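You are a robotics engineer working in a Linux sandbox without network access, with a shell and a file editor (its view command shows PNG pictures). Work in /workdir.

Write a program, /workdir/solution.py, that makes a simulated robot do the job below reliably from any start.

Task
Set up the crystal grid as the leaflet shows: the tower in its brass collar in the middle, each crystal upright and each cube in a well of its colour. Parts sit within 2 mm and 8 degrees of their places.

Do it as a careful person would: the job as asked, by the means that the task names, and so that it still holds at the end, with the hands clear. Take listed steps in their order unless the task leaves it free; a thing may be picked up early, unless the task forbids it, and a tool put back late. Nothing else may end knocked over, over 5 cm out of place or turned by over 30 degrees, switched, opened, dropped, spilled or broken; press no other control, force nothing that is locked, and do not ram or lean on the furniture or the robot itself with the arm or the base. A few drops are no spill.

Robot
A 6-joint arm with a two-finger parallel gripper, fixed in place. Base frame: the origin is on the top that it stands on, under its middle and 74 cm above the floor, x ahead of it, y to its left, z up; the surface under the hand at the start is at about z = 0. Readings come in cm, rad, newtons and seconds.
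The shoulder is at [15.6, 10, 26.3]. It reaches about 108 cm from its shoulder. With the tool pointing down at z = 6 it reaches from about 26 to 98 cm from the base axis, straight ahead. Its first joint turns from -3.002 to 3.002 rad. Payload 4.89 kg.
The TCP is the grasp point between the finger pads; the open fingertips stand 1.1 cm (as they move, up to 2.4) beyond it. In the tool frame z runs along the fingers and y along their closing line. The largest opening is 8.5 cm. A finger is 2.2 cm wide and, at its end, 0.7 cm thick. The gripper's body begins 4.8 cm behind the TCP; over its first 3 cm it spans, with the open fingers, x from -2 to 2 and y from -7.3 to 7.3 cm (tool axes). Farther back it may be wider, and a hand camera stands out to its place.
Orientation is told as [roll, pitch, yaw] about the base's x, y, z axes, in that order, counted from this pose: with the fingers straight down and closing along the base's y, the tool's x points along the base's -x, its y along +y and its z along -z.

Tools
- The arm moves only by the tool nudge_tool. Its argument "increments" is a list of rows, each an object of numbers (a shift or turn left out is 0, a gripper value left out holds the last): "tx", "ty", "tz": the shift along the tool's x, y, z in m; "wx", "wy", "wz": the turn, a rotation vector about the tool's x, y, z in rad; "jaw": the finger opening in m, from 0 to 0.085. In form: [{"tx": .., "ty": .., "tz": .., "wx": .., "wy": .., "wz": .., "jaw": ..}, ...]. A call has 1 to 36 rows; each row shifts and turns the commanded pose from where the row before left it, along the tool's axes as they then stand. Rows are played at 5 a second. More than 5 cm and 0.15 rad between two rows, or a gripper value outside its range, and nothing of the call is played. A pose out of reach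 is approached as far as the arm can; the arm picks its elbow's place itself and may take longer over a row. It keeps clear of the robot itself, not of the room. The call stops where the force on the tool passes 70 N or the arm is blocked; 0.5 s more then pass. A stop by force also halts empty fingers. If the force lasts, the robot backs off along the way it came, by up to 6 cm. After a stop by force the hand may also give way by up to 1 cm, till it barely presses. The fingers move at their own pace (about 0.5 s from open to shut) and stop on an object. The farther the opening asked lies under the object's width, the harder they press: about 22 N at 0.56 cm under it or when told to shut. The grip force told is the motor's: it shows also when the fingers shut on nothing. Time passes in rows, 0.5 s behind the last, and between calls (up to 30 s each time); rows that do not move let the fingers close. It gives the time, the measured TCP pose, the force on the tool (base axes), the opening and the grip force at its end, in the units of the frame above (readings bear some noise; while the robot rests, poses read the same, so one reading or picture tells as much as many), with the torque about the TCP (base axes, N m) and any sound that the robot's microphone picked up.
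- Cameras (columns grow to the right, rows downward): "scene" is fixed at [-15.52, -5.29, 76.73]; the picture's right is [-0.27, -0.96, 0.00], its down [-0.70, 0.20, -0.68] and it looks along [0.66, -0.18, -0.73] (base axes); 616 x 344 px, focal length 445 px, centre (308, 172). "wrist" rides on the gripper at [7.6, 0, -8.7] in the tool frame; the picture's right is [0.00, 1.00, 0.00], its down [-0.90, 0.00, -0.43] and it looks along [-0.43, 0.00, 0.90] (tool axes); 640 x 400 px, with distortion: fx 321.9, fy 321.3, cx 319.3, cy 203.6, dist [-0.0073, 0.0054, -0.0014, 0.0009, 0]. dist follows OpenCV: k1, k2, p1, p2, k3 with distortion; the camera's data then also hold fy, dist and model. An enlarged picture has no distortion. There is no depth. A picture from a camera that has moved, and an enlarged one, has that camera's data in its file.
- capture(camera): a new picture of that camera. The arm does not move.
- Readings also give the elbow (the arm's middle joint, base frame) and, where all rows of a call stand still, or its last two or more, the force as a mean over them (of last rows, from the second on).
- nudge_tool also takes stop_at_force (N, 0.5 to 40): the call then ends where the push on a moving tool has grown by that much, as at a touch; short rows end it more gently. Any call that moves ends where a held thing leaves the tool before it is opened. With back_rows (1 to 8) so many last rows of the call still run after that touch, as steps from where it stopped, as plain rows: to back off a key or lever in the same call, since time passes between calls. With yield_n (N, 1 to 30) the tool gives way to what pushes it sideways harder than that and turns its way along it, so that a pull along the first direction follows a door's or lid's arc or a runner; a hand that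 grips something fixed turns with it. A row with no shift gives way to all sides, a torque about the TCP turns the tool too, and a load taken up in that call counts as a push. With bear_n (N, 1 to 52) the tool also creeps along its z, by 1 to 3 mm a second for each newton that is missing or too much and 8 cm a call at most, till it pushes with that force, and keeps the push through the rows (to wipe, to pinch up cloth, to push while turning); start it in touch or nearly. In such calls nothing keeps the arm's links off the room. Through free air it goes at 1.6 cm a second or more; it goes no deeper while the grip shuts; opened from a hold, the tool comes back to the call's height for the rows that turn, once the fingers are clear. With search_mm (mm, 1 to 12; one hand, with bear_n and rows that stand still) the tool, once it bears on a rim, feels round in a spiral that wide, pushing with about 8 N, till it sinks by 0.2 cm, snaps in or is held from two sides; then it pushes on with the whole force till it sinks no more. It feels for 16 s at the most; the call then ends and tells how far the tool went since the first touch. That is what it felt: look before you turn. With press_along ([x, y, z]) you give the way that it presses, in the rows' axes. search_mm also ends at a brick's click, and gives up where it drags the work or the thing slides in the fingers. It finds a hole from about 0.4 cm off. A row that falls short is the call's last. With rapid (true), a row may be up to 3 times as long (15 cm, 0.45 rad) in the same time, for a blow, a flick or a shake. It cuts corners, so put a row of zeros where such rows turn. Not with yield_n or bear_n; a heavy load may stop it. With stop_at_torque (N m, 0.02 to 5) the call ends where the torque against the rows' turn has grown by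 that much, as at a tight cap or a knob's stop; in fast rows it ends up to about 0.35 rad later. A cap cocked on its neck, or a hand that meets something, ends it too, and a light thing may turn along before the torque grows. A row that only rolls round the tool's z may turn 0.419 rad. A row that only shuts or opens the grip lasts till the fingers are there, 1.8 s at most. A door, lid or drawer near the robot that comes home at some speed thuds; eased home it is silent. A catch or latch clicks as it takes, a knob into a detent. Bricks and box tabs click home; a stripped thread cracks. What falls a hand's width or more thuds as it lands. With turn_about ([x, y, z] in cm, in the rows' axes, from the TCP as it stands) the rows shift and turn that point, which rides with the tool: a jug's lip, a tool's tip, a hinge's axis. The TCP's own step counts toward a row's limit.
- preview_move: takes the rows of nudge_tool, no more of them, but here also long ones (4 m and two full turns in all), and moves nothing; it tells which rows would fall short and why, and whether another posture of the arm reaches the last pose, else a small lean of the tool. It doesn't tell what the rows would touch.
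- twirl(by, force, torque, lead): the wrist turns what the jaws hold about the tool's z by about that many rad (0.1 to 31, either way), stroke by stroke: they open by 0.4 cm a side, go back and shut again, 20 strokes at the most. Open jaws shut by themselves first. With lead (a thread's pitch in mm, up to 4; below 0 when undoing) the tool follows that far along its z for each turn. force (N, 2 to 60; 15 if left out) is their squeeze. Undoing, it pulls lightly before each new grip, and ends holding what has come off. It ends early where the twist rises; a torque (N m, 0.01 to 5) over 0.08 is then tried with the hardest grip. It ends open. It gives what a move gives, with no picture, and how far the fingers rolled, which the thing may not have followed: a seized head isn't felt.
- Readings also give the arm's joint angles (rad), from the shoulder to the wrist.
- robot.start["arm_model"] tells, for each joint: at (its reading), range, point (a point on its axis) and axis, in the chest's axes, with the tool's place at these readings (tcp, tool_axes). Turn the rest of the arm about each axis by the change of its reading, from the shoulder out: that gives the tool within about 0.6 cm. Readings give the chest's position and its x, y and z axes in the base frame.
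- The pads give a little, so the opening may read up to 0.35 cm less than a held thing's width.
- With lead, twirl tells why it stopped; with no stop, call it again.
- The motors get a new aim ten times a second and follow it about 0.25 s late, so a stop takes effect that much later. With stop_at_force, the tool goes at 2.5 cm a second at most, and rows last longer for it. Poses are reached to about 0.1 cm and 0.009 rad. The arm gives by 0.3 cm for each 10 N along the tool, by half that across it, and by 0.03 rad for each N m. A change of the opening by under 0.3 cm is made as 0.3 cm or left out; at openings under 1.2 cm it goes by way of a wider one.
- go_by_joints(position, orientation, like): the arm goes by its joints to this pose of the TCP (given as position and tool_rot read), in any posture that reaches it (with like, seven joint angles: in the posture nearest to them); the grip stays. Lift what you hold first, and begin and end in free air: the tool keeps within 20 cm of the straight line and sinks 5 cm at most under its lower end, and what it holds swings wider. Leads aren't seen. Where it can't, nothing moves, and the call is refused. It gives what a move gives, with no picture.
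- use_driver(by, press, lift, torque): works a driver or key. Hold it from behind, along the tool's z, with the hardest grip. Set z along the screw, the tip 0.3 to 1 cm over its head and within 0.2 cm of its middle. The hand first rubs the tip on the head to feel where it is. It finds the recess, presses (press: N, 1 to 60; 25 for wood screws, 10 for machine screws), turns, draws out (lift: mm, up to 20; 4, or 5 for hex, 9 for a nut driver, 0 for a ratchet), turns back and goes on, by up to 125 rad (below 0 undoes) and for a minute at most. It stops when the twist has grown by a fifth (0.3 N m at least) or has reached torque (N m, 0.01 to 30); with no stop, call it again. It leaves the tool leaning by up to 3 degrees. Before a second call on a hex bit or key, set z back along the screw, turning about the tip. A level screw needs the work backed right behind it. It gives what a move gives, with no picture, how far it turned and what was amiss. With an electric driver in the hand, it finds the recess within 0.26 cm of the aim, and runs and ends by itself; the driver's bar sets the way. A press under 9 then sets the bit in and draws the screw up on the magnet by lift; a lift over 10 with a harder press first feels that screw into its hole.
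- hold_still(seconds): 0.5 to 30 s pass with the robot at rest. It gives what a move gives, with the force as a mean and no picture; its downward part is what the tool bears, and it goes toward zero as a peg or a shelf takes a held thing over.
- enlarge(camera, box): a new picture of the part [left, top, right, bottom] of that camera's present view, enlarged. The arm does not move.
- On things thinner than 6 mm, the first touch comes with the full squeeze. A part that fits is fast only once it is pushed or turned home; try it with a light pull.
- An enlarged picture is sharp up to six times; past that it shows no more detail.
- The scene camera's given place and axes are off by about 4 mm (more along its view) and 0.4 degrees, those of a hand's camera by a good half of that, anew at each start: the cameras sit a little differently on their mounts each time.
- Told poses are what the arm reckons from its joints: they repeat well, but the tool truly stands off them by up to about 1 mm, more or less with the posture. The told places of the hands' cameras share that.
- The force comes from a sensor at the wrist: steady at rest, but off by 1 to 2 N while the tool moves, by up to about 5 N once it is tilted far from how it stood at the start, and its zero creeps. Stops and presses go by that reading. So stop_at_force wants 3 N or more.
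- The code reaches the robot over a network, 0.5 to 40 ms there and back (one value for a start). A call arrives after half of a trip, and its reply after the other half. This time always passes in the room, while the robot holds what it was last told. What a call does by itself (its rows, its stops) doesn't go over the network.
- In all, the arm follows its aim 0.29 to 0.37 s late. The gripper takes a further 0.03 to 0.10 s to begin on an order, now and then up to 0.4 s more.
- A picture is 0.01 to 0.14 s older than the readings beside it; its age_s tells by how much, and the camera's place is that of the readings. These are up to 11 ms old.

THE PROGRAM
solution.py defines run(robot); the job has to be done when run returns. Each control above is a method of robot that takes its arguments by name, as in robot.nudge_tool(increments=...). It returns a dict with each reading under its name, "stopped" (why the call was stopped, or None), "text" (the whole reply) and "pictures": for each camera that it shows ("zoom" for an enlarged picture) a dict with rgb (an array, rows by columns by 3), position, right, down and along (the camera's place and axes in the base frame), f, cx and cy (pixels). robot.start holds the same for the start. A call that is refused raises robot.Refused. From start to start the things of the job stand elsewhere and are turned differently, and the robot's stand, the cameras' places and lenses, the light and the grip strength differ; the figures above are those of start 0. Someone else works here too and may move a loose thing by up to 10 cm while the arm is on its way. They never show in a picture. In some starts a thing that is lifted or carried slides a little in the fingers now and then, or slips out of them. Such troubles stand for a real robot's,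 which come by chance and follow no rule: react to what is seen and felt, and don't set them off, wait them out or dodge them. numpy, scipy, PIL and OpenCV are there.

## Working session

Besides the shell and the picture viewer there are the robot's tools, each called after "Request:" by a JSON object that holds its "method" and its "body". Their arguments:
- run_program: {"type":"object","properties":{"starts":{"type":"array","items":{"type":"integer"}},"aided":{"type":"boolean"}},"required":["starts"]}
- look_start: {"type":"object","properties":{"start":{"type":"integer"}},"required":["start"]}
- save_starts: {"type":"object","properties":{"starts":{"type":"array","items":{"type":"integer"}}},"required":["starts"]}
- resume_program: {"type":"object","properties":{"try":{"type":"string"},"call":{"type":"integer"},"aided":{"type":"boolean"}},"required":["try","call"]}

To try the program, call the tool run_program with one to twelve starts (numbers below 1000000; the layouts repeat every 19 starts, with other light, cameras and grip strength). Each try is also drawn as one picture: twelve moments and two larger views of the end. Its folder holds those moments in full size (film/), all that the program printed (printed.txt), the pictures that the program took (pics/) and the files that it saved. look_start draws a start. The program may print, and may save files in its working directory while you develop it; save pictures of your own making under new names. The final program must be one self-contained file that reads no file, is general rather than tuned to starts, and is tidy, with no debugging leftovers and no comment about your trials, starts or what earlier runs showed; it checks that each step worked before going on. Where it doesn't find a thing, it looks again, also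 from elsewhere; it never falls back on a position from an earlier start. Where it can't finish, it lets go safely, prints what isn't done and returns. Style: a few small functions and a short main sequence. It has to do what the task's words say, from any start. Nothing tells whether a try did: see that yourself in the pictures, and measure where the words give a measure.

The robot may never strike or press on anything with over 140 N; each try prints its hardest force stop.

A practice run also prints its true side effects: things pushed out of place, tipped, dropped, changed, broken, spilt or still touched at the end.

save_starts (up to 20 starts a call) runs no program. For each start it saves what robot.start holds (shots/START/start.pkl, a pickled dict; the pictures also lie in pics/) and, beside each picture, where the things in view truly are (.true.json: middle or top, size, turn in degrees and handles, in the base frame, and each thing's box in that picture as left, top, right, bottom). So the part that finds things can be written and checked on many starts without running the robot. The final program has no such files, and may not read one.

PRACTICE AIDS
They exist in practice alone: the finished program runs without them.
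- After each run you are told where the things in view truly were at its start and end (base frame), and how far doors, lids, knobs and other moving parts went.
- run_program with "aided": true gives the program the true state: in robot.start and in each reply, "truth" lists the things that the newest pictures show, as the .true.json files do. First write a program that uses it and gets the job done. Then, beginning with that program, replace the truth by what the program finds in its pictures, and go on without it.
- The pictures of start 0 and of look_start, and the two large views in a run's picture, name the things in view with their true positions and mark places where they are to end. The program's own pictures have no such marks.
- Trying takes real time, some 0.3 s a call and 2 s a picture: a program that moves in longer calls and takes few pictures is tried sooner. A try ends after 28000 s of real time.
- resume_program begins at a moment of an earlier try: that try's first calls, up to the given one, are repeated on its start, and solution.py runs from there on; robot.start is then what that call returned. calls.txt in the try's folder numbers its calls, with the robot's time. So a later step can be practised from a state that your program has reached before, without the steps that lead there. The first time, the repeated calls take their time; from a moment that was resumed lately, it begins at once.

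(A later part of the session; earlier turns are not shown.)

Request:
{"method": "run_program", "body": {"starts": [114,115,116,117,118,119,120,121,122,123], "aided": false}}

```text
start 114: the program ran to its end; ended at 326 s after 359 calls; force stops 0; side effects: none; picture: runs/027_start114/film.png
truly, at the start (base frame, cm): brass collar middle [24.9, -38.3, 1.7], turned -12.0 degrees; white quartz tower middle [73.5, -30.7, 5.1], turned -58.0 degrees; purple crystal point middle [30.0, -29.3, 3.4], turned 45.0 degrees; pink crystal point middle [17.4, -29.0, 3.4], turned 131.0 degrees; purple crystal point middle [81.9, -29.8, 3.4], turned 14.0 degrees; pink crystal point middle [64.4, -36.1, 3.4], turned 137.0 degrees; purple crystal point middle [72.8, -37.0, 3.4], turned 82.0 degrees; pink crystal point middle [13.5, -36.1, 3.4], turned 145.0 degrees; red stone cube middle [22.1, -29.2, 2.0], turned 160.0 degrees; orange stone cube middle [74.1, -20.1, 1.7], turned -135.0 degrees; yellow stone cube middle [81.1, -24.3, 2.0], turned 51.0 degrees; green stone cube middle [83.5, -35.4, 2.0], turned -40.0 degrees; teal stone cube middle [31.7, -21.2, 2.0], turned 73.0 degrees; blue stone cube middle [25.0, -24.2, 2.0], turned -145.0 degrees; crystal grid leaflet middle [48.5, -58.0, 13.3], turned -180.0 degrees
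truly, at the end (base frame, cm): brass collar middle [48.5, -34.0, 2.9], turned 0.0 degrees; white quartz tower middle [48.5, -34.1, 6.3], turned -61.0 degrees; purple crystal point middle [42.5, -34.0, 4.3], turned 61.0 degrees; pink crystal point middle [54.5, -34.0, 4.3], turned -180.0 degrees; purple crystal point middle [51.5, -39.2, 4.3], turned -62.0 degrees; pink crystal point middle [45.5, -39.2, 4.3], turned 120.0 degrees; purple crystal point middle [51.5, -28.8, 4.3], turned 60.0 degrees; pink crystal point middle [45.5, -28.8, 4.3], turned 179.0 degrees; red stone cube middle [39.9, -38.9, 3.1], turned -150.0 degrees; orange stone cube middle [48.6, -43.8, 3.1], turned 180.0 degrees; yellow stone cube middle [57.0, -39.0, 3.1], turned 60.0 degrees; green stone cube middle [57.1, -29.1, 3.1], turned -60.0 degrees; teal stone cube middle [48.5, -24.1, 3.1], turned 91.0 degrees; blue stone cube middle [40.0, -29.1, 3.1], turned -121.0 degrees; crystal grid plate middle [48.5, -34.0, 1.8], turned -180.0 degrees; crystal grid board middle [48.5, -34.0, 0.5], turned -180.0 degrees
All parts sit in their wells.

start 115: the program ran to its end; ended at 371 s after 396 calls; force stops 0; side effects: none; picture: runs/027_start115/film.png
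truly, at the start (base frame, cm): brass collar middle [19.5, -37.0, 1.7], turned 180.0 degrees; white quartz tower middle [77.5, -37.0, 5.1], turned 180.0 degrees; purple crystal point middle [33.1, -36.8, 3.4], turned 123.0 degrees; pink crystal point middle [23.0, -30.5, 3.4], turned -163.0 degrees; purple crystal point middle [85.7, -32.9, 2.5], turned -170.0 degrees; pink crystal point middle [64.6, -38.2, 3.4], turned 69.0 degrees; purple crystal point middle [64.6, -24.7, 3.4], turned 38.0 degrees; pink crystal point middle [8.9, -37.5, 1.0], turned -82.0 degrees; red stone cube middle [15.7, -26.3, 2.0], turned 84.0 degrees; orange stone cube middle [85.8, -23.9, 1.1], turned -84.0 degrees; yellow stone cube middle [72.0, -37.9, 2.0], turned -179.0 degrees; green stone cube middle [79.0, -24.2, 2.0], turned -167.0 degrees; teal stone cube middle [29.9, -21.5, 2.0], turned 21.0 degrees; blue stone cube middle [24.7, -37.7, 2.0], turned 67.0 degrees; crystal grid plate middle [48.5, -34.0, 1.8], turned 180.0 degrees; crystal grid board middle [48.5, -34.0, 0.5], turned 180.0 degrees
truly, at the end (base frame, cm): brass collar middle [48.5, -34.1, 2.9], turned -120.0 degrees; white quartz tower middle [48.5, -34.1, 6.3], turned -180.0 degrees; purple crystal point middle [51.5, -39.2, 4.3], turned 120.0 degrees; pink crystal point middle [45.5, -39.2, 4.3], turned -120.0 degrees; purple crystal point middle [42.5, -34.0, 4.3], turned 122.0 degrees; pink crystal point middle [45.5, -28.8, 4.3], turned 61.0 degrees; purple crystal point middle [51.5, -28.8, 4.3], turned 1.0 degrees; pink crystal point middle [54.5, -34.0, 4.3], turned -58.0 degrees; red stone cube middle [39.9, -39.0, 3.1], turned 30.0 degrees; orange stone cube middle [48.5, -43.9, 3.1], turned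 -90.0 degrees; yellow stone cube middle [57.1, -39.0, 3.1], turned 150.0 degrees; green stone cube middle [57.1, -29.1, 3.1], turned -149.0 degrees; teal stone cube middle [48.5, -24.1, 3.1], turned 1.0 degrees; blue stone cube middle [39.9, -29.1, 3.1], turned 61.0 degrees; crystal grid plate middle [48.5, -34.0, 1.8], turned -180.0 degrees; crystal grid board middle [48.5, -34.0, 0.5], turned 180.0 degrees
All parts sit in their wells.

start 116: the program ran to its end; ended at 465 s after 454 calls; force stops 0; side effects: none; picture: runs/027_start116/film.png
truly, at the start (base frame, cm): brass collar middle [19.5, -37.0, 1.7], turned 180.0 degrees; white quartz tower middle [89.9, -34.0, 1.6], turned 94.0 degrees; purple crystal point middle [31.1, -37.8, 3.4], turned -86.0 degrees; pink crystal point middle [26.0, -36.2, 3.4], turned 106.0 degrees; purple crystal point middle [74.3, -34.0, 3.4], turned -177.0 degrees; pink crystal point middle [65.5, -32.3, 3.4], turned 124.0 degrees; purple crystal point middle [82.8, -21.1, 3.4], turned 38.0 degrees; pink crystal point middle [25.4, -25.1, 3.4], turned -156.0 degrees; red stone cube middle [10.7, -29.8, 1.1], turned 100.0 degrees; orange stone cube middle [75.8, -26.0, 2.0], turned -113.0 degrees; yellow stone cube middle [74.9, -21.7, 2.0], turned 140.0 degrees; green stone cube middle [83.4, -25.4, 2.0], turned -172.0 degrees; teal stone cube middle [32.0, -24.6, 2.0], turned -156.0 degrees; blue stone cube middle [19.2, -25.8, 2.0], turned 61.0 degrees; crystal grid leaflet middle [48.5, -58.0, 13.3], turned 180.0 degrees
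truly, at the end (base frame, cm): brass collar middle [48.5, -34.0, 2.9], turned -119.0 degrees; white quartz tower middle [48.5, -34.0, 6.3], turned 121.0 degrees; purple crystal point middle [51.5, -28.8, 4.3], turned -59.0 degrees; pink crystal point middle [45.5, -39.2, 4.3], turned 119.0 degrees; purple crystal point middle [51.5, -39.2, 4.3], turned 179.0 degrees; pink crystal point middle [54.5, -34.0, 4.3], turned 119.0 degrees; purple crystal point middle [42.5, -34.0, 4.3], turned 1.0 degrees; pink crystal point middle [45.5, -28.8, 4.3], turned -121.0 degrees; red stone cube middle [39.9, -39.0, 3.1], turned 30.0 degrees; orange stone cube middle [48.5, -43.9, 3.1], turned 180.0 degrees; yellow stone cube middle [57.1, -39.0, 3.1], turned 150.0 degrees; green stone cube middle [57.1, -29.0, 3.1], turned -150.0 degrees; teal stone cube middle [48.5, -24.1, 3.1], turned 180.0 degrees; blue stone cube middle [39.9, -29.0, 3.1], turned 60.0 degrees; crystal grid plate middle [48.5, -34.0, 1.8], turned 180.0 degrees; crystal grid board middle [48.5, -34.0, 0.5], turned 180.0 degrees
All parts sit in their wells.

start 117: the program ran to its end; ended at 341 s after 360 calls; force stops 0; side effects: none; picture: runs/027_start117/film.png
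truly, at the start (base frame, cm): brass collar middle [12.0, -41.9, 1.7], turned -1.0 degrees; white quartz tower middle [69.6, -36.5, 5.1], turned -148.0 degrees; purple crystal point middle [22.9, -44.9, 3.4], turned -167.0 degrees; pink crystal point middle [18.3, -43.3, 3.4], turned 67.0 degrees; purple crystal point middle [80.7, -37.2, 2.5], turned -156.0 degrees; pink crystal point middle [63.5, -40.3, 3.4], turned 30.0 degrees; purple crystal point middle [76.0, -34.4, 3.4], turned -163.0 degrees; pink crystal point middle [6.3, -35.6, 2.5], turned -4.0 degrees; red stone cube middle [15.2, -27.3, 2.0], turned -124.0 degrees; orange stone cube middle [59.3, -28.2, 2.0], turned 114.0 degrees; yellow stone cube middle [70.4, -30.4, 2.0], turned -67.0 degrees; green stone cube middle [78.1, -29.1, 2.0], turned -49.0 degrees; teal stone cube middle [24.4, -28.1, 2.0], turned 10.0 degrees; blue stone cube middle [20.0, -29.2, 2.0], turned -145.0 degrees; crystal grid plate middle [43.5, -39.0, 1.8], turned -180.0 degrees; crystal grid board middle [43.5, -39.0, 0.5], turned -180.0 degrees
truly, at the end (base frame, cm): brass collar middle [43.5, -39.1, 2.9], turned 60.0 degrees; white quartz tower middle [43.5, -39.1, 6.3], turned -180.0 degrees; purple crystal point middle [46.5, -33.8, 4.3], turned -118.0 degrees; pink crystal point middle [49.5, -39.0, 4.3], turned 121.0 degrees; purple crystal point middle [46.5, -44.1, 4.3], turned -180.0 degrees; pink crystal point middle [40.5, -44.2, 4.3], turned 1.0 degrees; purple crystal point middle [37.5, -39.0, 4.3], turned -178.0 degrees; pink crystal point middle [40.5, -33.8, 4.3], turned 120.0 degrees; red stone cube middle [34.9, -43.9, 3.1], turned -59.0 degrees; orange stone cube middle [43.6, -48.9, 3.1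], turned 90.0 degrees; yellow stone cube middle [52.1, -44.0, 3.1], turned -120.0 degrees; green stone cube middle [52.1, -34.0, 3.1], turned -59.0 degrees; teal stone cube middle [43.5, -29.1, 3.1], turned 0.0 degrees; blue stone cube middle [34.9, -34.1, 3.1], turned -119.0 degrees; crystal grid plate middle [43.5, -39.0, 1.8], turned -180.0 degrees; crystal grid board middle [43.5, -39.0, 0.5], turned -180.0 degrees
All parts sit in their wells.

start 118: the program ran to its end; ended at 441 s after 439 calls; force stops 0; side effects: none; picture: runs/027_start118/film.png
truly, at the start (base frame, cm): brass collar middle [34.7, -18.9, 1.4], turned -137.0 degrees; white quartz tower middle [86.1, 32.5, 5.1], turned 24.0 degrees; purple crystal point middle [48.0, -8.3, 3.4], turned 153.0 degrees; pink crystal point middle [40.5, -13.1, 3.4], turned -33.0 degrees; purple crystal point middle [74.5, 42.9, 3.4], turned 21.0 degrees; pink crystal point middle [72.1, 23.3, 3.4], turned 125.0 degrees; purple crystal point middle [63.4, 33.5, 3.4], turned -136.0 degrees; pink crystal point middle [42.6, -9.2, 3.4], turned -100.0 degrees; red stone cube middle [34.8, -8.8, 2.0], turned -2.0 degrees; orange stone cube middle [77.3, 26.4, 2.0], turned -121.0 degrees; yellow stone cube middle [75.0, 32.5, 2.0], turned -122.0 degrees; green stone cube middle [62.6, 29.3, 2.0], turned -51.0 degrees; teal stone cube middle [40.0, 5.2, 2.0], turned -111.0 degrees; blue stone cube middle [34.8, 0.6, 2.0], turned -100.0 degrees; crystal grid leaflet middle [75.2, -7.3, 13.3], turned -135.0 degrees; crystal grid plate middle [58.3, 10.3, 1.8], turned -135.0 degrees
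truly, at the end (base frame, cm): brass collar middle [58.4, 10.2, 2.9], turned -75.0 degrees; white quartz tower middle [58.4, 10.2, 6.3], turned -15.0 degrees; purple crystal point middle [54.1, 6.0, 4.3], turned 165.0 degrees; pink crystal point middle [52.5, 11.8, 4.3], turned -15.0 degrees; purple crystal point middle [64.2, 8.7, 4.3], turned -14.0 degrees; pink crystal point middle [59.9, 4.4, 4.3], turned 106.0 degrees; purple crystal point middle [56.8, 16.0, 4.3], turned -135.0 degrees; pink crystal point middle [62.6, 14.5, 4.3], turned -74.0 degrees; red stone cube middle [55.8, 0.7, 3.1], turned 75.0 degrees; orange stone cube middle [65.3, 3.3, 3.1], turned -135.0 degrees; yellow stone cube middle [67.9, 12.8, 3.1], turned -165.0 degrees; green stone cube middle [60.9, 19.9, 3.1], turned -105.0 degrees; teal stone cube middle [51.4, 17.2, 3.1], turned -135.0 degrees; blue stone cube middle [48.8, 7.7, 3.1], turned -165.0 degrees; crystal grid plate middle [58.3, 10.3, 1.8], turned -135.0 degrees; crystal grid board middle [58.3, 10.3, 0.5], turned -135.0 degrees
All parts sit in their wells.

start 119: the program ran to its end; ended at 442 s after 470 calls; force stops 0; side effects: none; picture: runs/027_start119/film.png
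truly, at the start (base frame, cm): brass collar middle [19.5, -37.0, 1.7], turned 180.0 degrees; white quartz tower middle [73.1, -37.3, 5.1], turned 154.0 degrees; purple crystal point middle [31.4, -35.3, 3.4], turned -15.0 degrees; pink crystal point middle [18.2, -26.5, 3.4], turned 89.0 degrees; purple crystal point middle [81.5, -17.9, 1.0], turned 0.0 degrees; pink crystal point middle [65.0, -34.8, 3.4], turned 179.0 degrees; purple crystal point middle [72.5, -29.0, 3.4], turned 123.0 degrees; pink crystal point middle [9.5, -30.5, 1.0], turned 113.0 degrees; red stone cube middle [25.9, -37.4, 2.0], turned -143.0 degrees; orange stone cube middle [64.6, -21.7, 2.0], turned -164.0 degrees; yellow stone cube middle [78.3, -37.6, 2.0], turned -112.0 degrees; green stone cube middle [82.8, -35.4, 2.0], turned 39.0 degrees; teal stone cube middle [30.7, -20.1, 1.7], turned 137.0 degrees; blue stone cube middle [20.4, -21.5, 2.0], turned 71.0 degrees; crystal grid plate middle [48.5, -34.0, 1.8], turned 180.0 degrees; crystal grid board middle [48.5, -34.0, 0.5], turned 180.0 degrees
truly, at the end (base frame, cm): brass collar middle [48.5, -34.1, 2.9], turned -120.0 degrees; white quartz tower middle [48.5, -34.1, 6.3], turned 120.0 degrees; purple crystal point middle [42.5, -34.0, 4.3], turned 1.0 degrees; pink crystal point middle [45.5, -28.8, 4.3], turned -179.0 degrees; purple crystal point middle [51.5, -39.2, 4.3], turned -1.0 degrees; pink crystal point middle [54.5, -34.0, 4.3], turned 179.0 degrees; purple crystal point middle [51.5, -28.8, 4.3], turned 119.0 degrees; pink crystal point middle [45.5, -39.2, 4.3], turned 60.0 degrees; red stone cube middle [40.0, -39.0, 3.1], turned -150.0 degrees; orange stone cube middle [48.5, -43.9, 3.1], turned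 -180.0 degrees; yellow stone cube middle [57.1, -39.0, 3.1], turned -120.0 degrees; green stone cube middle [57.1, -29.1, 3.1], turned 31.0 degrees; teal stone cube middle [48.5, -24.1, 3.1], turned -90.0 degrees; blue stone cube middle [39.9, -29.1, 3.1], turned 60.0 degrees; crystal grid plate middle [48.5, -34.0, 1.8], turned -180.0 degrees; crystal grid board middle [48.5, -34.0, 0.5], turned 180.0 degrees
All parts sit in their wells.

start 120: the program ran to its end; ended at 469 s after 483 calls; force stops 0; side effects: none; picture: runs/027_start120/film.png
truly, at the start (base frame, cm): brass collar middle [42.0, -25.5, 1.7], turned -90.0 degrees; white quartz tower middle [32.2, 30.1, 5.1], turned 60.0 degrees; purple crystal point middle [42.2, -14.2, 3.4], turned -4.0 degrees; pink crystal point middle [39.9, -20.3, 3.4], turned -62.0 degrees; purple crystal point middle [38.3, 32.8, 3.4], turned -34.0 degrees; pink crystal point middle [39.1, 20.3, 3.4], turned 138.0 degrees; purple crystal point middle [40.3, 26.7, 3.4], turned 106.0 degrees; pink crystal point middle [40.3, -30.5, 3.4], turned 9.0 degrees; red stone cube middle [35.4, -22.7, 2.0], turned -170.0 degrees; yellow stone cube middle [35.9, 42.3, 1.1], turned -22.0 degrees; green stone cube middle [41.9, 38.0, 2.0], turned 88.0 degrees; teal stone cube middle [30.8, -20.4, 2.0], turned -53.0 degrees; blue stone cube middle [23.7, -24.4, 1.1], turned -59.0 degrees
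truly, at the end (base frame, cm): brass collar middle [39.0, 3.5, 2.9], turned -30.0 degrees; white quartz tower middle [39.0, 3.5, 6.3], turned 30.0 degrees; purple crystal point middle [44.2, 6.5, 4.3], turned 30.0 degrees; pink crystal point middle [39.0, 9.5, 4.3], turned -32.0 degrees; purple crystal point middle [33.8, 6.5, 4.3], turned -31.0 degrees; pink crystal point middle [44.2, 0.5, 4.3], turned 90.0 degrees; purple crystal point middle [39.0, -2.5, 4.3], turned 30.0 degrees; pink crystal point middle [33.8, 0.5, 4.3], turned 30.0 degrees; red stone cube middle [43.9, -5.1, 3.1], turned -150.0 degrees; orange stone cube middle [48.9, 3.5, 3.1], turned 180.0 degrees; yellow stone cube middle [44.0, 12.1, 3.1], turned 60.0 degrees; green stone cube middle [34.1, 12.0, 3.1], turned 30.0 degrees; teal stone cube middle [29.1, 3.5, 3.1], turned 1.0 degrees; blue stone cube middle [34.1, -5.1, 3.1], turned -120.0 degrees; crystal grid plate middle [39.0, 3.5, 1.8], turned -90.0 degrees; crystal grid board middle [39.0, 3.5, 0.5], turned -90.0 degrees
All parts sit in their wells.

start 121: the program ran to its end; ended at 393 s after 405 calls; force stops 0; side effects: none; picture: runs/027_start121/film.png
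truly, at the start (base frame, cm): brass collar middle [30.7, -24.4, 1.7], turned 6.0 degrees; white quartz tower middle [78.0, -33.9, 5.1], turned -7.0 degrees; purple crystal point middle [32.1, -31.5, 3.4], turned -135.0 degrees; pink crystal point middle [25.1, -31.6, 3.4], turned -122.0 degrees; purple crystal point middle [72.3, -36.9, 3.4], turned -66.0 degrees; pink crystal point middle [65.6, -29.4, 3.4], turned -9.0 degrees; purple crystal point middle [85.7, -32.6, 2.5], turned 79.0 degrees; pink crystal point middle [19.1, -25.6, 3.4], turned 30.0 degrees; red stone cube middle [17.0, -34.4, 2.0], turned -75.0 degrees; orange stone cube middle [68.3, -21.9, 2.0], turned 83.0 degrees; yellow stone cube middle [74.8, -25.6, 2.0], turned -118.0 degrees; green stone cube middle [82.0, -26.5, 2.0], turned -90.0 degrees; teal stone cube middle [9.8, -38.7, 1.1], turned 10.0 degrees; blue stone cube middle [13.8, -29.8, 2.0], turned 172.0 degrees
truly, at the end (base frame, cm): brass collar middle [48.5, -34.0, 2.9], turned 0.0 degrees; white quartz tower middle [48.4, -34.1, 6.3], turned -1.0 degrees; purple crystal point middle [42.5, -34.0, 4.3], turned -120.0 degrees; pink crystal point middle [45.5, -39.2, 4.3], turned -121.0 degrees; purple crystal point middle [51.5, -28.8, 4.3], turned -59.0 degrees; pink crystal point middle [54.5, -34.0, 4.3], turned 1.0 degrees; purple crystal point middle [51.6, -39.2, 4.3], turned 59.0 degrees; pink crystal point middle [45.5, -28.8, 4.3], turned 122.0 degrees; red stone cube middle [39.9, -39.0, 3.1], turned -59.0 degrees; orange stone cube middle [48.5, -43.9, 3.1], turned 90.0 degrees; yellow stone cube middle [57.1, -39.0, 3.1], turned -120.0 degrees; green stone cube middle [57.1, -29.0, 3.1], turned -60.0 degrees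; teal stone cube middle [48.5, -24.1, 3.1], turned 90.0 degrees; blue stone cube middle [40.0, -29.1, 3.1], turned -120.0 degrees; crystal grid plate middle [48.5, -34.0, 1.8], turned -180.0 degrees; crystal grid board middle [48.5, -34.0, 0.5], turned -180.0 degrees
All parts sit in their wells.

start 122: the program ran to its end; ended at 362 s after 381 calls; force stops 0; side effects: none; picture: runs/027_start122/film.png
truly, at the start (base frame, cm): brass collar middle [18.5, -43.1, 1.7], turned 134.0 degrees; white quartz tower middle [72.5, -42.0, 5.1], turned 180.0 degrees; purple crystal point middle [25.4, -31.4, 3.4], turned 95.0 degrees; pink crystal point middle [18.0, -35.5, 3.4], turned -163.0 degrees; purple crystal point middle [70.3, -33.1, 3.4], turned 160.0 degrees; pink crystal point middle [63.2, -41.8, 3.4], turned -9.0 degrees; purple crystal point middle [72.4, -23.0, 1.0], turned -172.0 degrees; pink crystal point middle [9.0, -39.4, 3.4], turned -178.0 degrees; red stone cube middle [9.6, -34.0, 2.0], turned 25.0 degrees; orange stone cube middle [60.4, -26.8, 2.0], turned 85.0 degrees; yellow stone cube middle [78.8, -37.9, 2.0], turned 25.0 degrees; green stone cube middle [77.3, -30.3, 2.0], turned 23.0 degrees; teal stone cube middle [22.7, -26.6, 2.0], turned -116.0 degrees; blue stone cube middle [14.6, -26.1, 2.0], turned -169.0 degrees; crystal grid leaflet middle [43.5, -63.0, 13.3], turned 180.0 degrees; crystal grid plate middle [43.5, -39.0, 1.8], turned 180.0 degrees
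truly, at the end (base frame, cm): brass collar middle [43.5, -39.0, 2.9], turned 179.0 degrees; white quartz tower middle [43.5, -39.0, 6.3], turned 179.0 degrees; purple crystal point middle [46.5, -33.8, 4.3], turned 119.0 degrees; pink crystal point middle [40.5, -44.2, 4.3], turned -121.0 degrees; purple crystal point middle [37.5, -39.0, 4.3], turned 120.0 degrees; pink crystal point middle [49.5, -39.0, 4.3], turned -1.0 degrees; purple crystal point middle [46.5, -44.2, 4.3], turned 120.0 degrees; pink crystal point middle [40.5, -33.8, 4.3], turned -120.0 degrees; red stone cube middle [34.9, -43.9, 3.1], turned 120.0 degrees; orange stone cube middle [43.5, -48.9, 3.1], turned 90.0 degrees; yellow stone cube middle [52.1, -44.0, 3.1], turned -30.0 degrees; green stone cube middle [52.1, -34.0, 3.1], turned 30.0 degrees; teal stone cube middle [43.5, -29.1, 3.1], turned -90.0 degrees; blue stone cube middle [34.9, -34.1, 3.1], turned -120.0 degrees; crystal grid plate middle [43.5, -39.0, 1.8], turned -180.0 degrees; crystal grid board middle [43.5, -39.0, 0.5], turned 180.0 degrees
All parts sit in their wells.

start 123: the program ran to its end; ended at 464 s after 464 calls; force stops 0; side effects: none; picture: runs/027_start123/film.png
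truly, at the start (base frame, cm): brass collar middle [29.3, -30.1, 1.7], turned -135.0 degrees; white quartz tower middle [66.8, 17.6, 5.1], turned -19.0 degrees; purple crystal point middle [30.6, -17.9, 3.4], turned -7.0 degrees; pink crystal point middle [33.5, -26.2, 3.4], turned 151.0 degrees; purple crystal point middle [62.9, 24.0, 3.4], turned 119.0 degrees; pink crystal point middle [65.1, 6.0, 3.4], turned -27.0 degrees; purple crystal point middle [57.4, 19.7, 3.4], turned 52.0 degrees; pink crystal point middle [25.3, -33.8, 3.4], turned -169.0 degrees; red stone cube middle [16.2, -31.0, 1.1], turned -113.0 degrees; orange stone cube middle [52.8, 10.9, 2.0], turned -144.0 degrees; yellow stone cube middle [68.0, 11.5, 2.0], turned -148.0 degrees; green stone cube middle [74.1, 21.2, 1.1], turned 168.0 degrees; teal stone cube middle [26.8, -20.3, 2.0], turned -47.0 degrees; blue stone cube middle [22.8, -17.7, 2.0], turned 93.0 degrees; crystal grid plate middle [47.7, -7.4, 1.8], turned -135.0 degrees; crystal grid leaflet middle [64.7, -24.4, 13.3], turned -135.0 degrees
truly, at the end (base frame, cm): brass collar middle [47.8, -7.4, 2.9], turned -74.0 degrees; white quartz tower middle [47.7, -7.4, 6.3], turned -74.0 degrees; purple crystal point middle [46.2, -1.7, 4.3], turned 45.0 degrees; pink crystal point middle [52.0, -3.2, 4.3], turned 166.0 degrees; purple crystal point middle [53.6, -9.0, 4.3], turned 107.0 degrees; pink crystal point middle [49.3, -13.2, 4.3], turned -75.0 degrees; purple crystal point middle [43.5, -11.6, 4.3], turned -16.0 degrees; pink crystal point middle [42.0, -5.9, 4.3], turned -136.0 degrees; red stone cube middle [45.2, -17.0, 3.1], turned -15.0 degrees; orange stone cube middle [54.8, -14.4, 3.1], turned -135.0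 degrees; yellow stone cube middle [57.3, -4.9, 3.1], turned -163.0 degrees; green stone cube middle [50.3, 2.1, 3.1], turned 166.0 degrees; teal stone cube middle [40.8, -0.4, 3.1], turned -45.0 degrees; blue stone cube middle [38.2, -10.0, 3.1], turned 105.0 degrees; crystal grid plate middle [47.7, -7.4, 1.8], turned -135.0 degrees; crystal grid board middle [47.7, -7.4, 0.5], turned -135.0 degrees
All parts sit in their wells.
```

View /workdir/runs/027_start121/film.png

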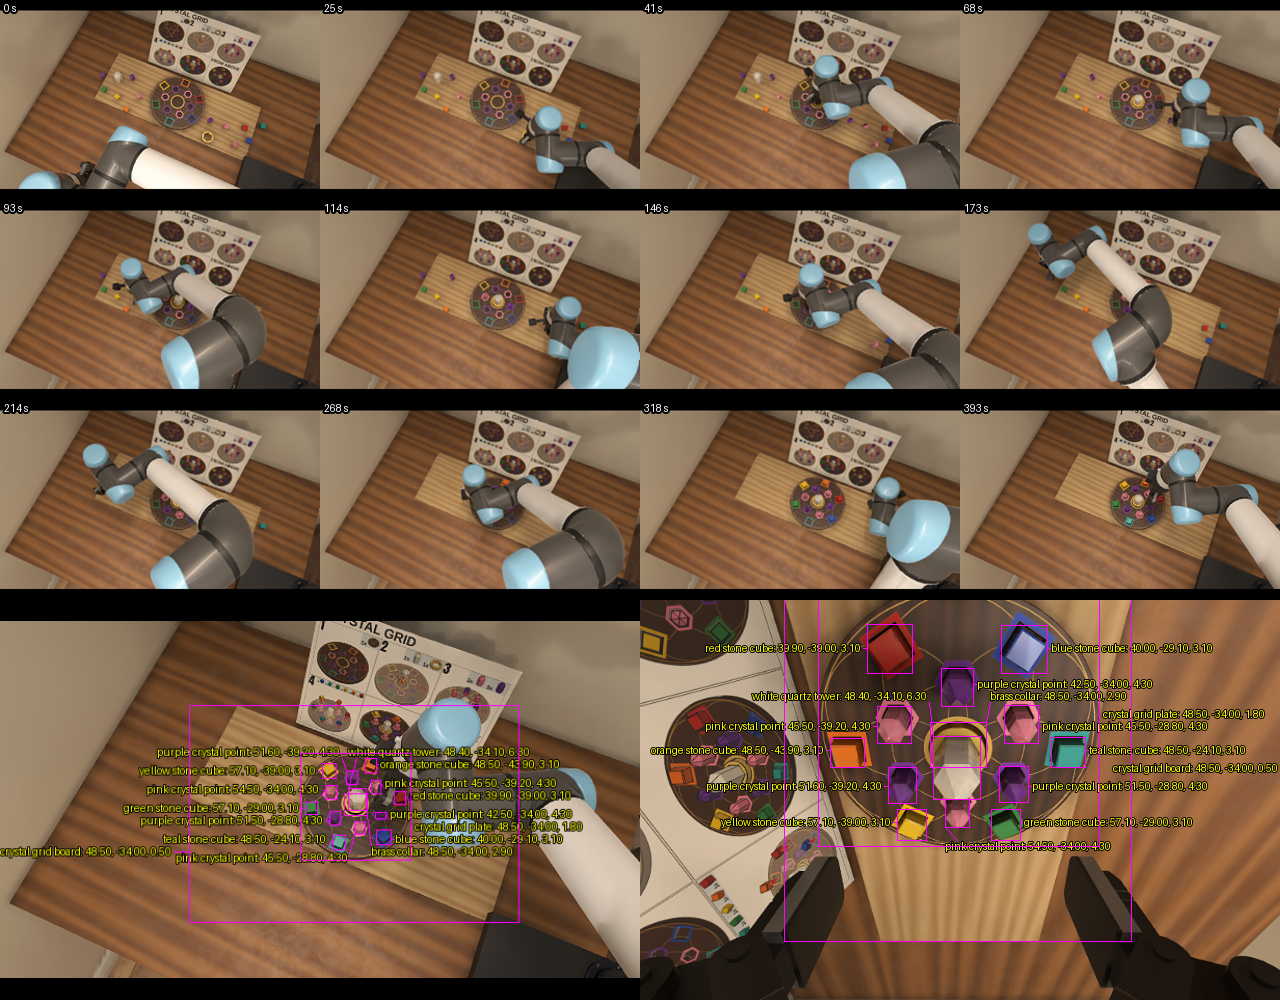

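```bash
cd /workdir; ls runs/027_start121 runs/027_start121/film; cat runs/027_start121/printed.txt; cut -d' ' -f4- runs/027_start*/calls.txt | sort | uniq -c | sort -rn | head -20; ls runs/027_start121/pics | wc -l; ls runs/027_start121/pics | head -8
```

```text
runs/027_start121:
calls.txt
film
film.png
pics
printed.txt
solution.py

runs/027_start121/film:
00_0s.png
01_25s.png
02_41s.png
03_68s.png
04_93s.png
05_114s.png
06_146s.png
07_173s.png
08_214s.png
09_268s.png
10_318s.png
11_393s.png
All parts sit in their wells.
   1916 nudge_tool
   1671 enlarge
    604 preview_move
     20 hold_still
330
000_scene.json
000_scene.png
000_wrist.json
000_wrist.png
003_zoom.json
003_zoom.png
007_zoom.json
007_zoom.png
```

```bash
cd /workdir && rm -rf src_bak3 && cp -r src src_bak3 && cat ed.py && awk 'length>120 {print FILENAME":"FNR": "$0}' src/[1-8]*.py; cat src/90_dev.py | head -120
```

```text
def sub(f,a,b,n=1):
    f='src/'+[x for x in __import__('os').listdir('src') if x.startswith(f)][0]
    s=open(f).read(); assert s.count(a)>=1,(f,a); open(f,'w').write(s.replace(a,b) if n==0 else s.replace(a,b,n))
def func(f,name,text):
    import re,os
    f='src/'+[x for x in os.listdir('src') if x.startswith(f)][0]
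    s=open(f).read()
    m=re.search(r'^( *)def %s\(.*?(?=\n\n+\1[^ \n]|\n\n\n|\n*\Z)'%name,s,re.S|re.M); assert m,name
    open(f,'w').write(s[:m.start()]+text.strip('\n')+s[m.end():])
src/15_hand.py:68:         lift = np.arctan2(up, out) + np.arccos(np.clip((self.span ** 2 + 42.5 ** 2 - 39.2 ** 2) / (85 * self.span), -1, 1))
src/30_plate.py:63:         found.append((RINGS.points[good], to_local((view.eye, view.axes), targets[good]), match.across[0][good] @ view.axes))
src/40_parts.py:57:         return upright + spun([turn(X * 0.3), turn(X * 0.55), turn(X * 0.75), turn((X + Y) * 0.3), turn((X + Y) * 0.55)], 12)
src/40_parts.py:66:     small = cv2.GaussianBlur(cv2.resize(view.rgb, None, fx=shrink, fy=shrink, interpolation=cv2.INTER_AREA), (0, 0), 0.6)
src/40_parts.py:69:     slopes = np.array([contrast(dx * np.cos(a) + dy * np.sin(a), brightness) for a in np.arange(8) * np.pi / 8], np.float32)
src/40_parts.py:72:     return np.array([cv2.GaussianBlur(cv2.dilate(image / (image + 0.025), np.ones((2, 2))), (0, 0), 0.6) for image in clear])
src/40_parts.py:94:         total = np.tensordot(gain[i, seen].astype(np.float32), windows[bins[i, seen], cells[i, seen, 1], cells[i, seen, 0]], 1)
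src/40_parts.py:133:         places, turns = fit_outline(shape.outline, view, places, turns, FINE, (1, 1, sunk, tilt, tilt, 0.3), boxes=boxes)
src/40_parts.py:147:     """The best fit (pose, evidence, share) of a part that sits on this seat, and of one that sticks on its way there."""
src/40_parts.py:150:     home = [(place + 0.09 * shift, turn(Z * yaw) @ rotation) for shift in (0 * X, X, -X, Y, -Y) for yaw in (0, -0.06, 0.06)]
src/40_parts.py:192:     gaps = [SHADES[colour].query(tints)[0] + 0.02 * np.linalg.norm(tints - TINTS[colour], axis=-1) for colour in COLOURS]
src/50_world.py:58:         if any(distance(part) < 1.5 for part in seated) or [p.colour for p in seated].count(new.colour) == STOCK[new.colour]:
src/50_world.py:124:         return any(np.linalg.norm(tool[0] - bump[0]) < 4 and angle_between(tool[1], bump[1]) < 0.35 for bump in self.bumps)
src/50_world.py:162:     return [(start[0] + (goal[0] - start[0]) * k / count, start[1] @ turn(twist * k / count)) for k in range(1, count + 1)]
src/50_world.py:173:         flying = [pose for pose in way if min(np.linalg.norm((pose[0] - end[0])[:2]) + 9 * angle_between(pose[1], end[1])
src/60_arm.py:24:                          np.r_[shift / 100, Rotation.from_matrix(twist).as_rotvec()].tolist())) for shift, twist in steps]
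src/70_plan.py:102:     """Ways to bring a part straight into a well of its colour; with any_face, a cube with the face up that is up now."""
src/70_plan.py:122:     nearest = np.min([np.linalg.norm((spots - other.pose[0])[:, :2], axis=1) for other in world.parts if other is not part]
src/70_plan.py:163:     turns = [turn(Z * np.arctan2(-axis[0] * side, axis[1] * side)) @ DOWN @ turn(Y * tilt) for side in (1, -1) for tilt in TILTS]
src/70_plan.py:177:     """Ways to move what lies near a part or on the plate, then the part itself, and last a seated part that hems it in."""
src/70_plan.py:200:             plans = cheapest(plans + plans_for_wells(world, part, wells, tool, tilts, part.shape is CUBE and part.tries > 4))
src/80_job.py:62:             cost += sum(9 * 0.8 ** age * np.exp(-np.sum((eye - old) ** 2) / 15 ** 2) for age, old in enumerate(job.eyes))
src/80_job.py:128:     ends = sorted([(28, -5), (-28, -5)], key=lambda end: np.linalg.norm(to_world(board, np.r_[end, 0]) - job.arm.aim[0]))
src/80_job.py:198:     top = to_world(world.seat(well), np.vstack([polygon(8, apothem, CUBE.height / 2) for apothem in (0.2, 0.4, 0.6, 0.75)]))
src/80_job.py:262:     near = [part for part in scan(job, old) if part.colour == old.colour and np.linalg.norm(part.pose[0] - old.pose[0]) < 1]
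src/80_job.py:425:     onward = next(routes(world.without(pick.part), tool, raised(place, 8), pick.width, (pick.part.shape, inverse(pick.hold))), None)
src/80_job.py:432:     """Fills the wells of one step of the leaflet. At an impasse it looks afresh; only then may it lift a seated part."""


# ---- dev logging
import time as _t, pickle as _p, functools as _f, traceback as _tb
np.set_printoptions(precision=2, suppress=True, linewidth=200)
_S = dict(clock=0, log=[], pics=[], t0=_t.time())
def _log(*a):
    _S['log'].append('%6.1f ' % _S['clock'] + ' '.join(str(x) for x in a))
def _ps(p):
    return '%s y%.0f t%.0f' % (p[0].round(2), yaw_of(p[1]) / DEG, np.arccos(np.clip(abs(p[1][2, 2]), 0, 1)) / DEG) + (' top%s' % p[1][:, 2].round(1) if abs(p[1][2, 2]) < 0.98 else '')
def _wrap(name, after=None, before=None, owner=None):
    fn = getattr(owner, name) if owner else globals()[name]
    @_f.wraps(fn)
    def w(*a, **k):
        b = before(*a, **k) if before else None
        r = fn(*a, **k)
        if after: after(r, b, *a, **k)
        return r
    setattr(owner, name, w) if owner else globals().__setitem__(name, w)
def _read(r, b, arm, reply):
    _S['clock'] = reply['clock']; _S['reply'] = reply
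    if reply.get('stopped') and 'sank' not in reply['stopped']: _log('   STOP', reply['stopped'][:60], arm.tool[0], 'F', arm.force, 'w', arm.width)
_wrap('read', _read, owner=Arm)
def _follow(r, b, arm, poses, step=4.9, opening=None, **g):
    if g or not r: _log('   follow', r, g, 'err', poses and arm.tool[0] - poses[-1][0], 'F', arm.force - b, 'w', arm.width)
_wrap('follow', _follow, lambda arm, *a, **k: arm.force, owner=Arm)
_wrap('can_follow', lambda r, b, arm, poses: r or _log('   preview no', poses[-1][0]), owner=Arm)
def _truth(reply):
    for t in reply.get('truth') or ():
        k = t['name'], round(t.get('tilt', 0) / 30)
        if 'cube' in t['name'] and _S.get(t['name']) != k: _S[t['name']] = k; _log('      truth', t['name'], t['centre'], 'tilt', t['tilt'])
    _S['truth'] = reply.get('truth')
    return reply
def _pic(r, b, job, corners=None):
    _S['view'] = r
    _S['pics'].append(dict(clock=_S['clock'], jpg=cv2.imencode('.jpg', r.rgb[..., ::-1].astype(np.uint8), [1, 95])[1], told=r.told, f=r.f, centre=r.centre, mount=job.mount, tool=job.arm.tool, width=job.arm.width, load=job.load and (job.load[0].height, job.load[1]), cast=job.cast, truth=_S.get('truth'),
        plate=job.world and job.world.ground.plate, board=job.world and job.world.ground.board, parts=job.world and [(p.colour, p.pose, p.well and WELLS.index(p.well)) for p in job.world.parts]))
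def _n(): return '#%d' % (len(_S['pics']) - 1)
_wrap('picture', _pic, owner=Job)
def _bf(r, b, *a, **k): _S['fit0'] = _S.get('fit'); i = r[2].argmax(); _S['fit'] = (r[0][i], r[1][i]), r[2][i], r[3][i]
_wrap('refit', _bf)
_wrap('fit_loose_part', lambda r, b, sh, *a: _S.setdefault('fits', []).append('%.1f:%.0f/%.2f' % (sh.height, r[1], r[2])))
_wrap('fit_in_well', lambda r, b, *a: _S.update(fit=r[0], fit0=r[1]))
_wrap('identify', lambda r, b, job, view, point, hint, boxes: _log('   id', _n(), hint, point.round(1), '->', r and r.colour, r and _ps(r.pose), *_S.pop('fits')))
_wrap('scan', lambda r, b, job, anew=None: _log('  scan', b, 'missing', job.world.missing() or ''), lambda *a: '#%d' % len(_S['pics']))
_wrap('look_at', lambda r, b, job, point, *a: _log('  look_at', point.round(), r, _ps(job.arm.tool)))
_wrap('measure_plate', lambda r, b, job: _log('plate', _ps(job.world.ground.plate), 'mount', job.mount[:3], job.mount[3:] * 100, 'cast', job.cast))
_wrap('fit_plate', lambda r, b, *a, **k: _S.__setitem__('ps', r[1]))
_wrap('follow_plate', lambda r, b, job, view: _log('   plate', _n(), r, job.world.ground.plate[0] - b[0], '%.3f sh %.2f' % (angle_between(b[1], job.world.ground.plate[1]), _S['ps'])), lambda job, view: job.world.ground.plate)
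_wrap('look_in_hand', lambda r, b, job, view, lifted=1: _log('   hand' if lifted else '   grip', _n(), True, job.load[1][0] - b[0], Rotation.from_matrix(job.load[1][1] @ b[1].T).as_rotvec() / DEG, 'ev %.1f sh %.2f' % _S['fit'][1:], 'w', job.arm.width), lambda job, view, lifted=1: job.load[1])
def _cs(r, b, job, view, well):
    d = compose(inverse(b[0]), _S['fit'][0]) if _n() != b[1] else None
    _log('   seat', _n(), well.colour, r, *([] if d is None else [d[0], Rotation.from_matrix(d[1]).as_rotvec() / DEG, 'ev %.1f sh %.2f' % _S['fit'][1:], 'alt %.1f' % _S['fit0'][1]]))
_wrap('check_seat', _cs, lambda job, view, well: (job.world.seat(well), _n()))
_wrap('carry_out', None, lambda job, plan: _log('PLAN', plan.pick.part.colour, _ps(plan.pick.part.pose), 'well' if plan.well else 'SPOT', plan.goal[0].round(1), 'cost %.1f/%.1f' % (plan.cost, plan.pick.cost), 'pick', _ps(plan.pick.tool()), 'place', _ps(compose(plan.goal, plan.pick.hold)), 'open', plan.pick.opening))
_wrap('take', lambda r, b, job, plan: _log('  took', job.part.colour, 'w', job.arm.width))
_wrap('insert', lambda r, b, job, plan: _log('  insert', r))
_wrap('free_hand', None, lambda job: _log('TROUBLE', __import__('sys').exc_info()[1]))
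_run = run
def run(robot):
    class Spy:
        def __getattr__(self, name):
            v = getattr(robot, name)
            return (lambda **k: _truth(v(**k))) if name == 'enlarge' else v
    try:
        _run(Spy())
    except BaseException:
        _log(_tb.format_exc()); print(_tb.format_exc()[-600:])
    finally:
        open('log.txt', 'w').write('\n'.join(_S['log']) + '\n'); _p.dump(_S['pics'], open('pics.pkl', 'wb'))
        print('sim %.0f real %.0f cpu %.0f pics %d troubles %d spots %d' % (_S['clock'], _t.time() - _S['t0'], _t.process_time(), len(_S['pics']), sum('TROUBLE' in l for l in _S['log']), sum('SPOT' in l for l in _S['log'])))
```

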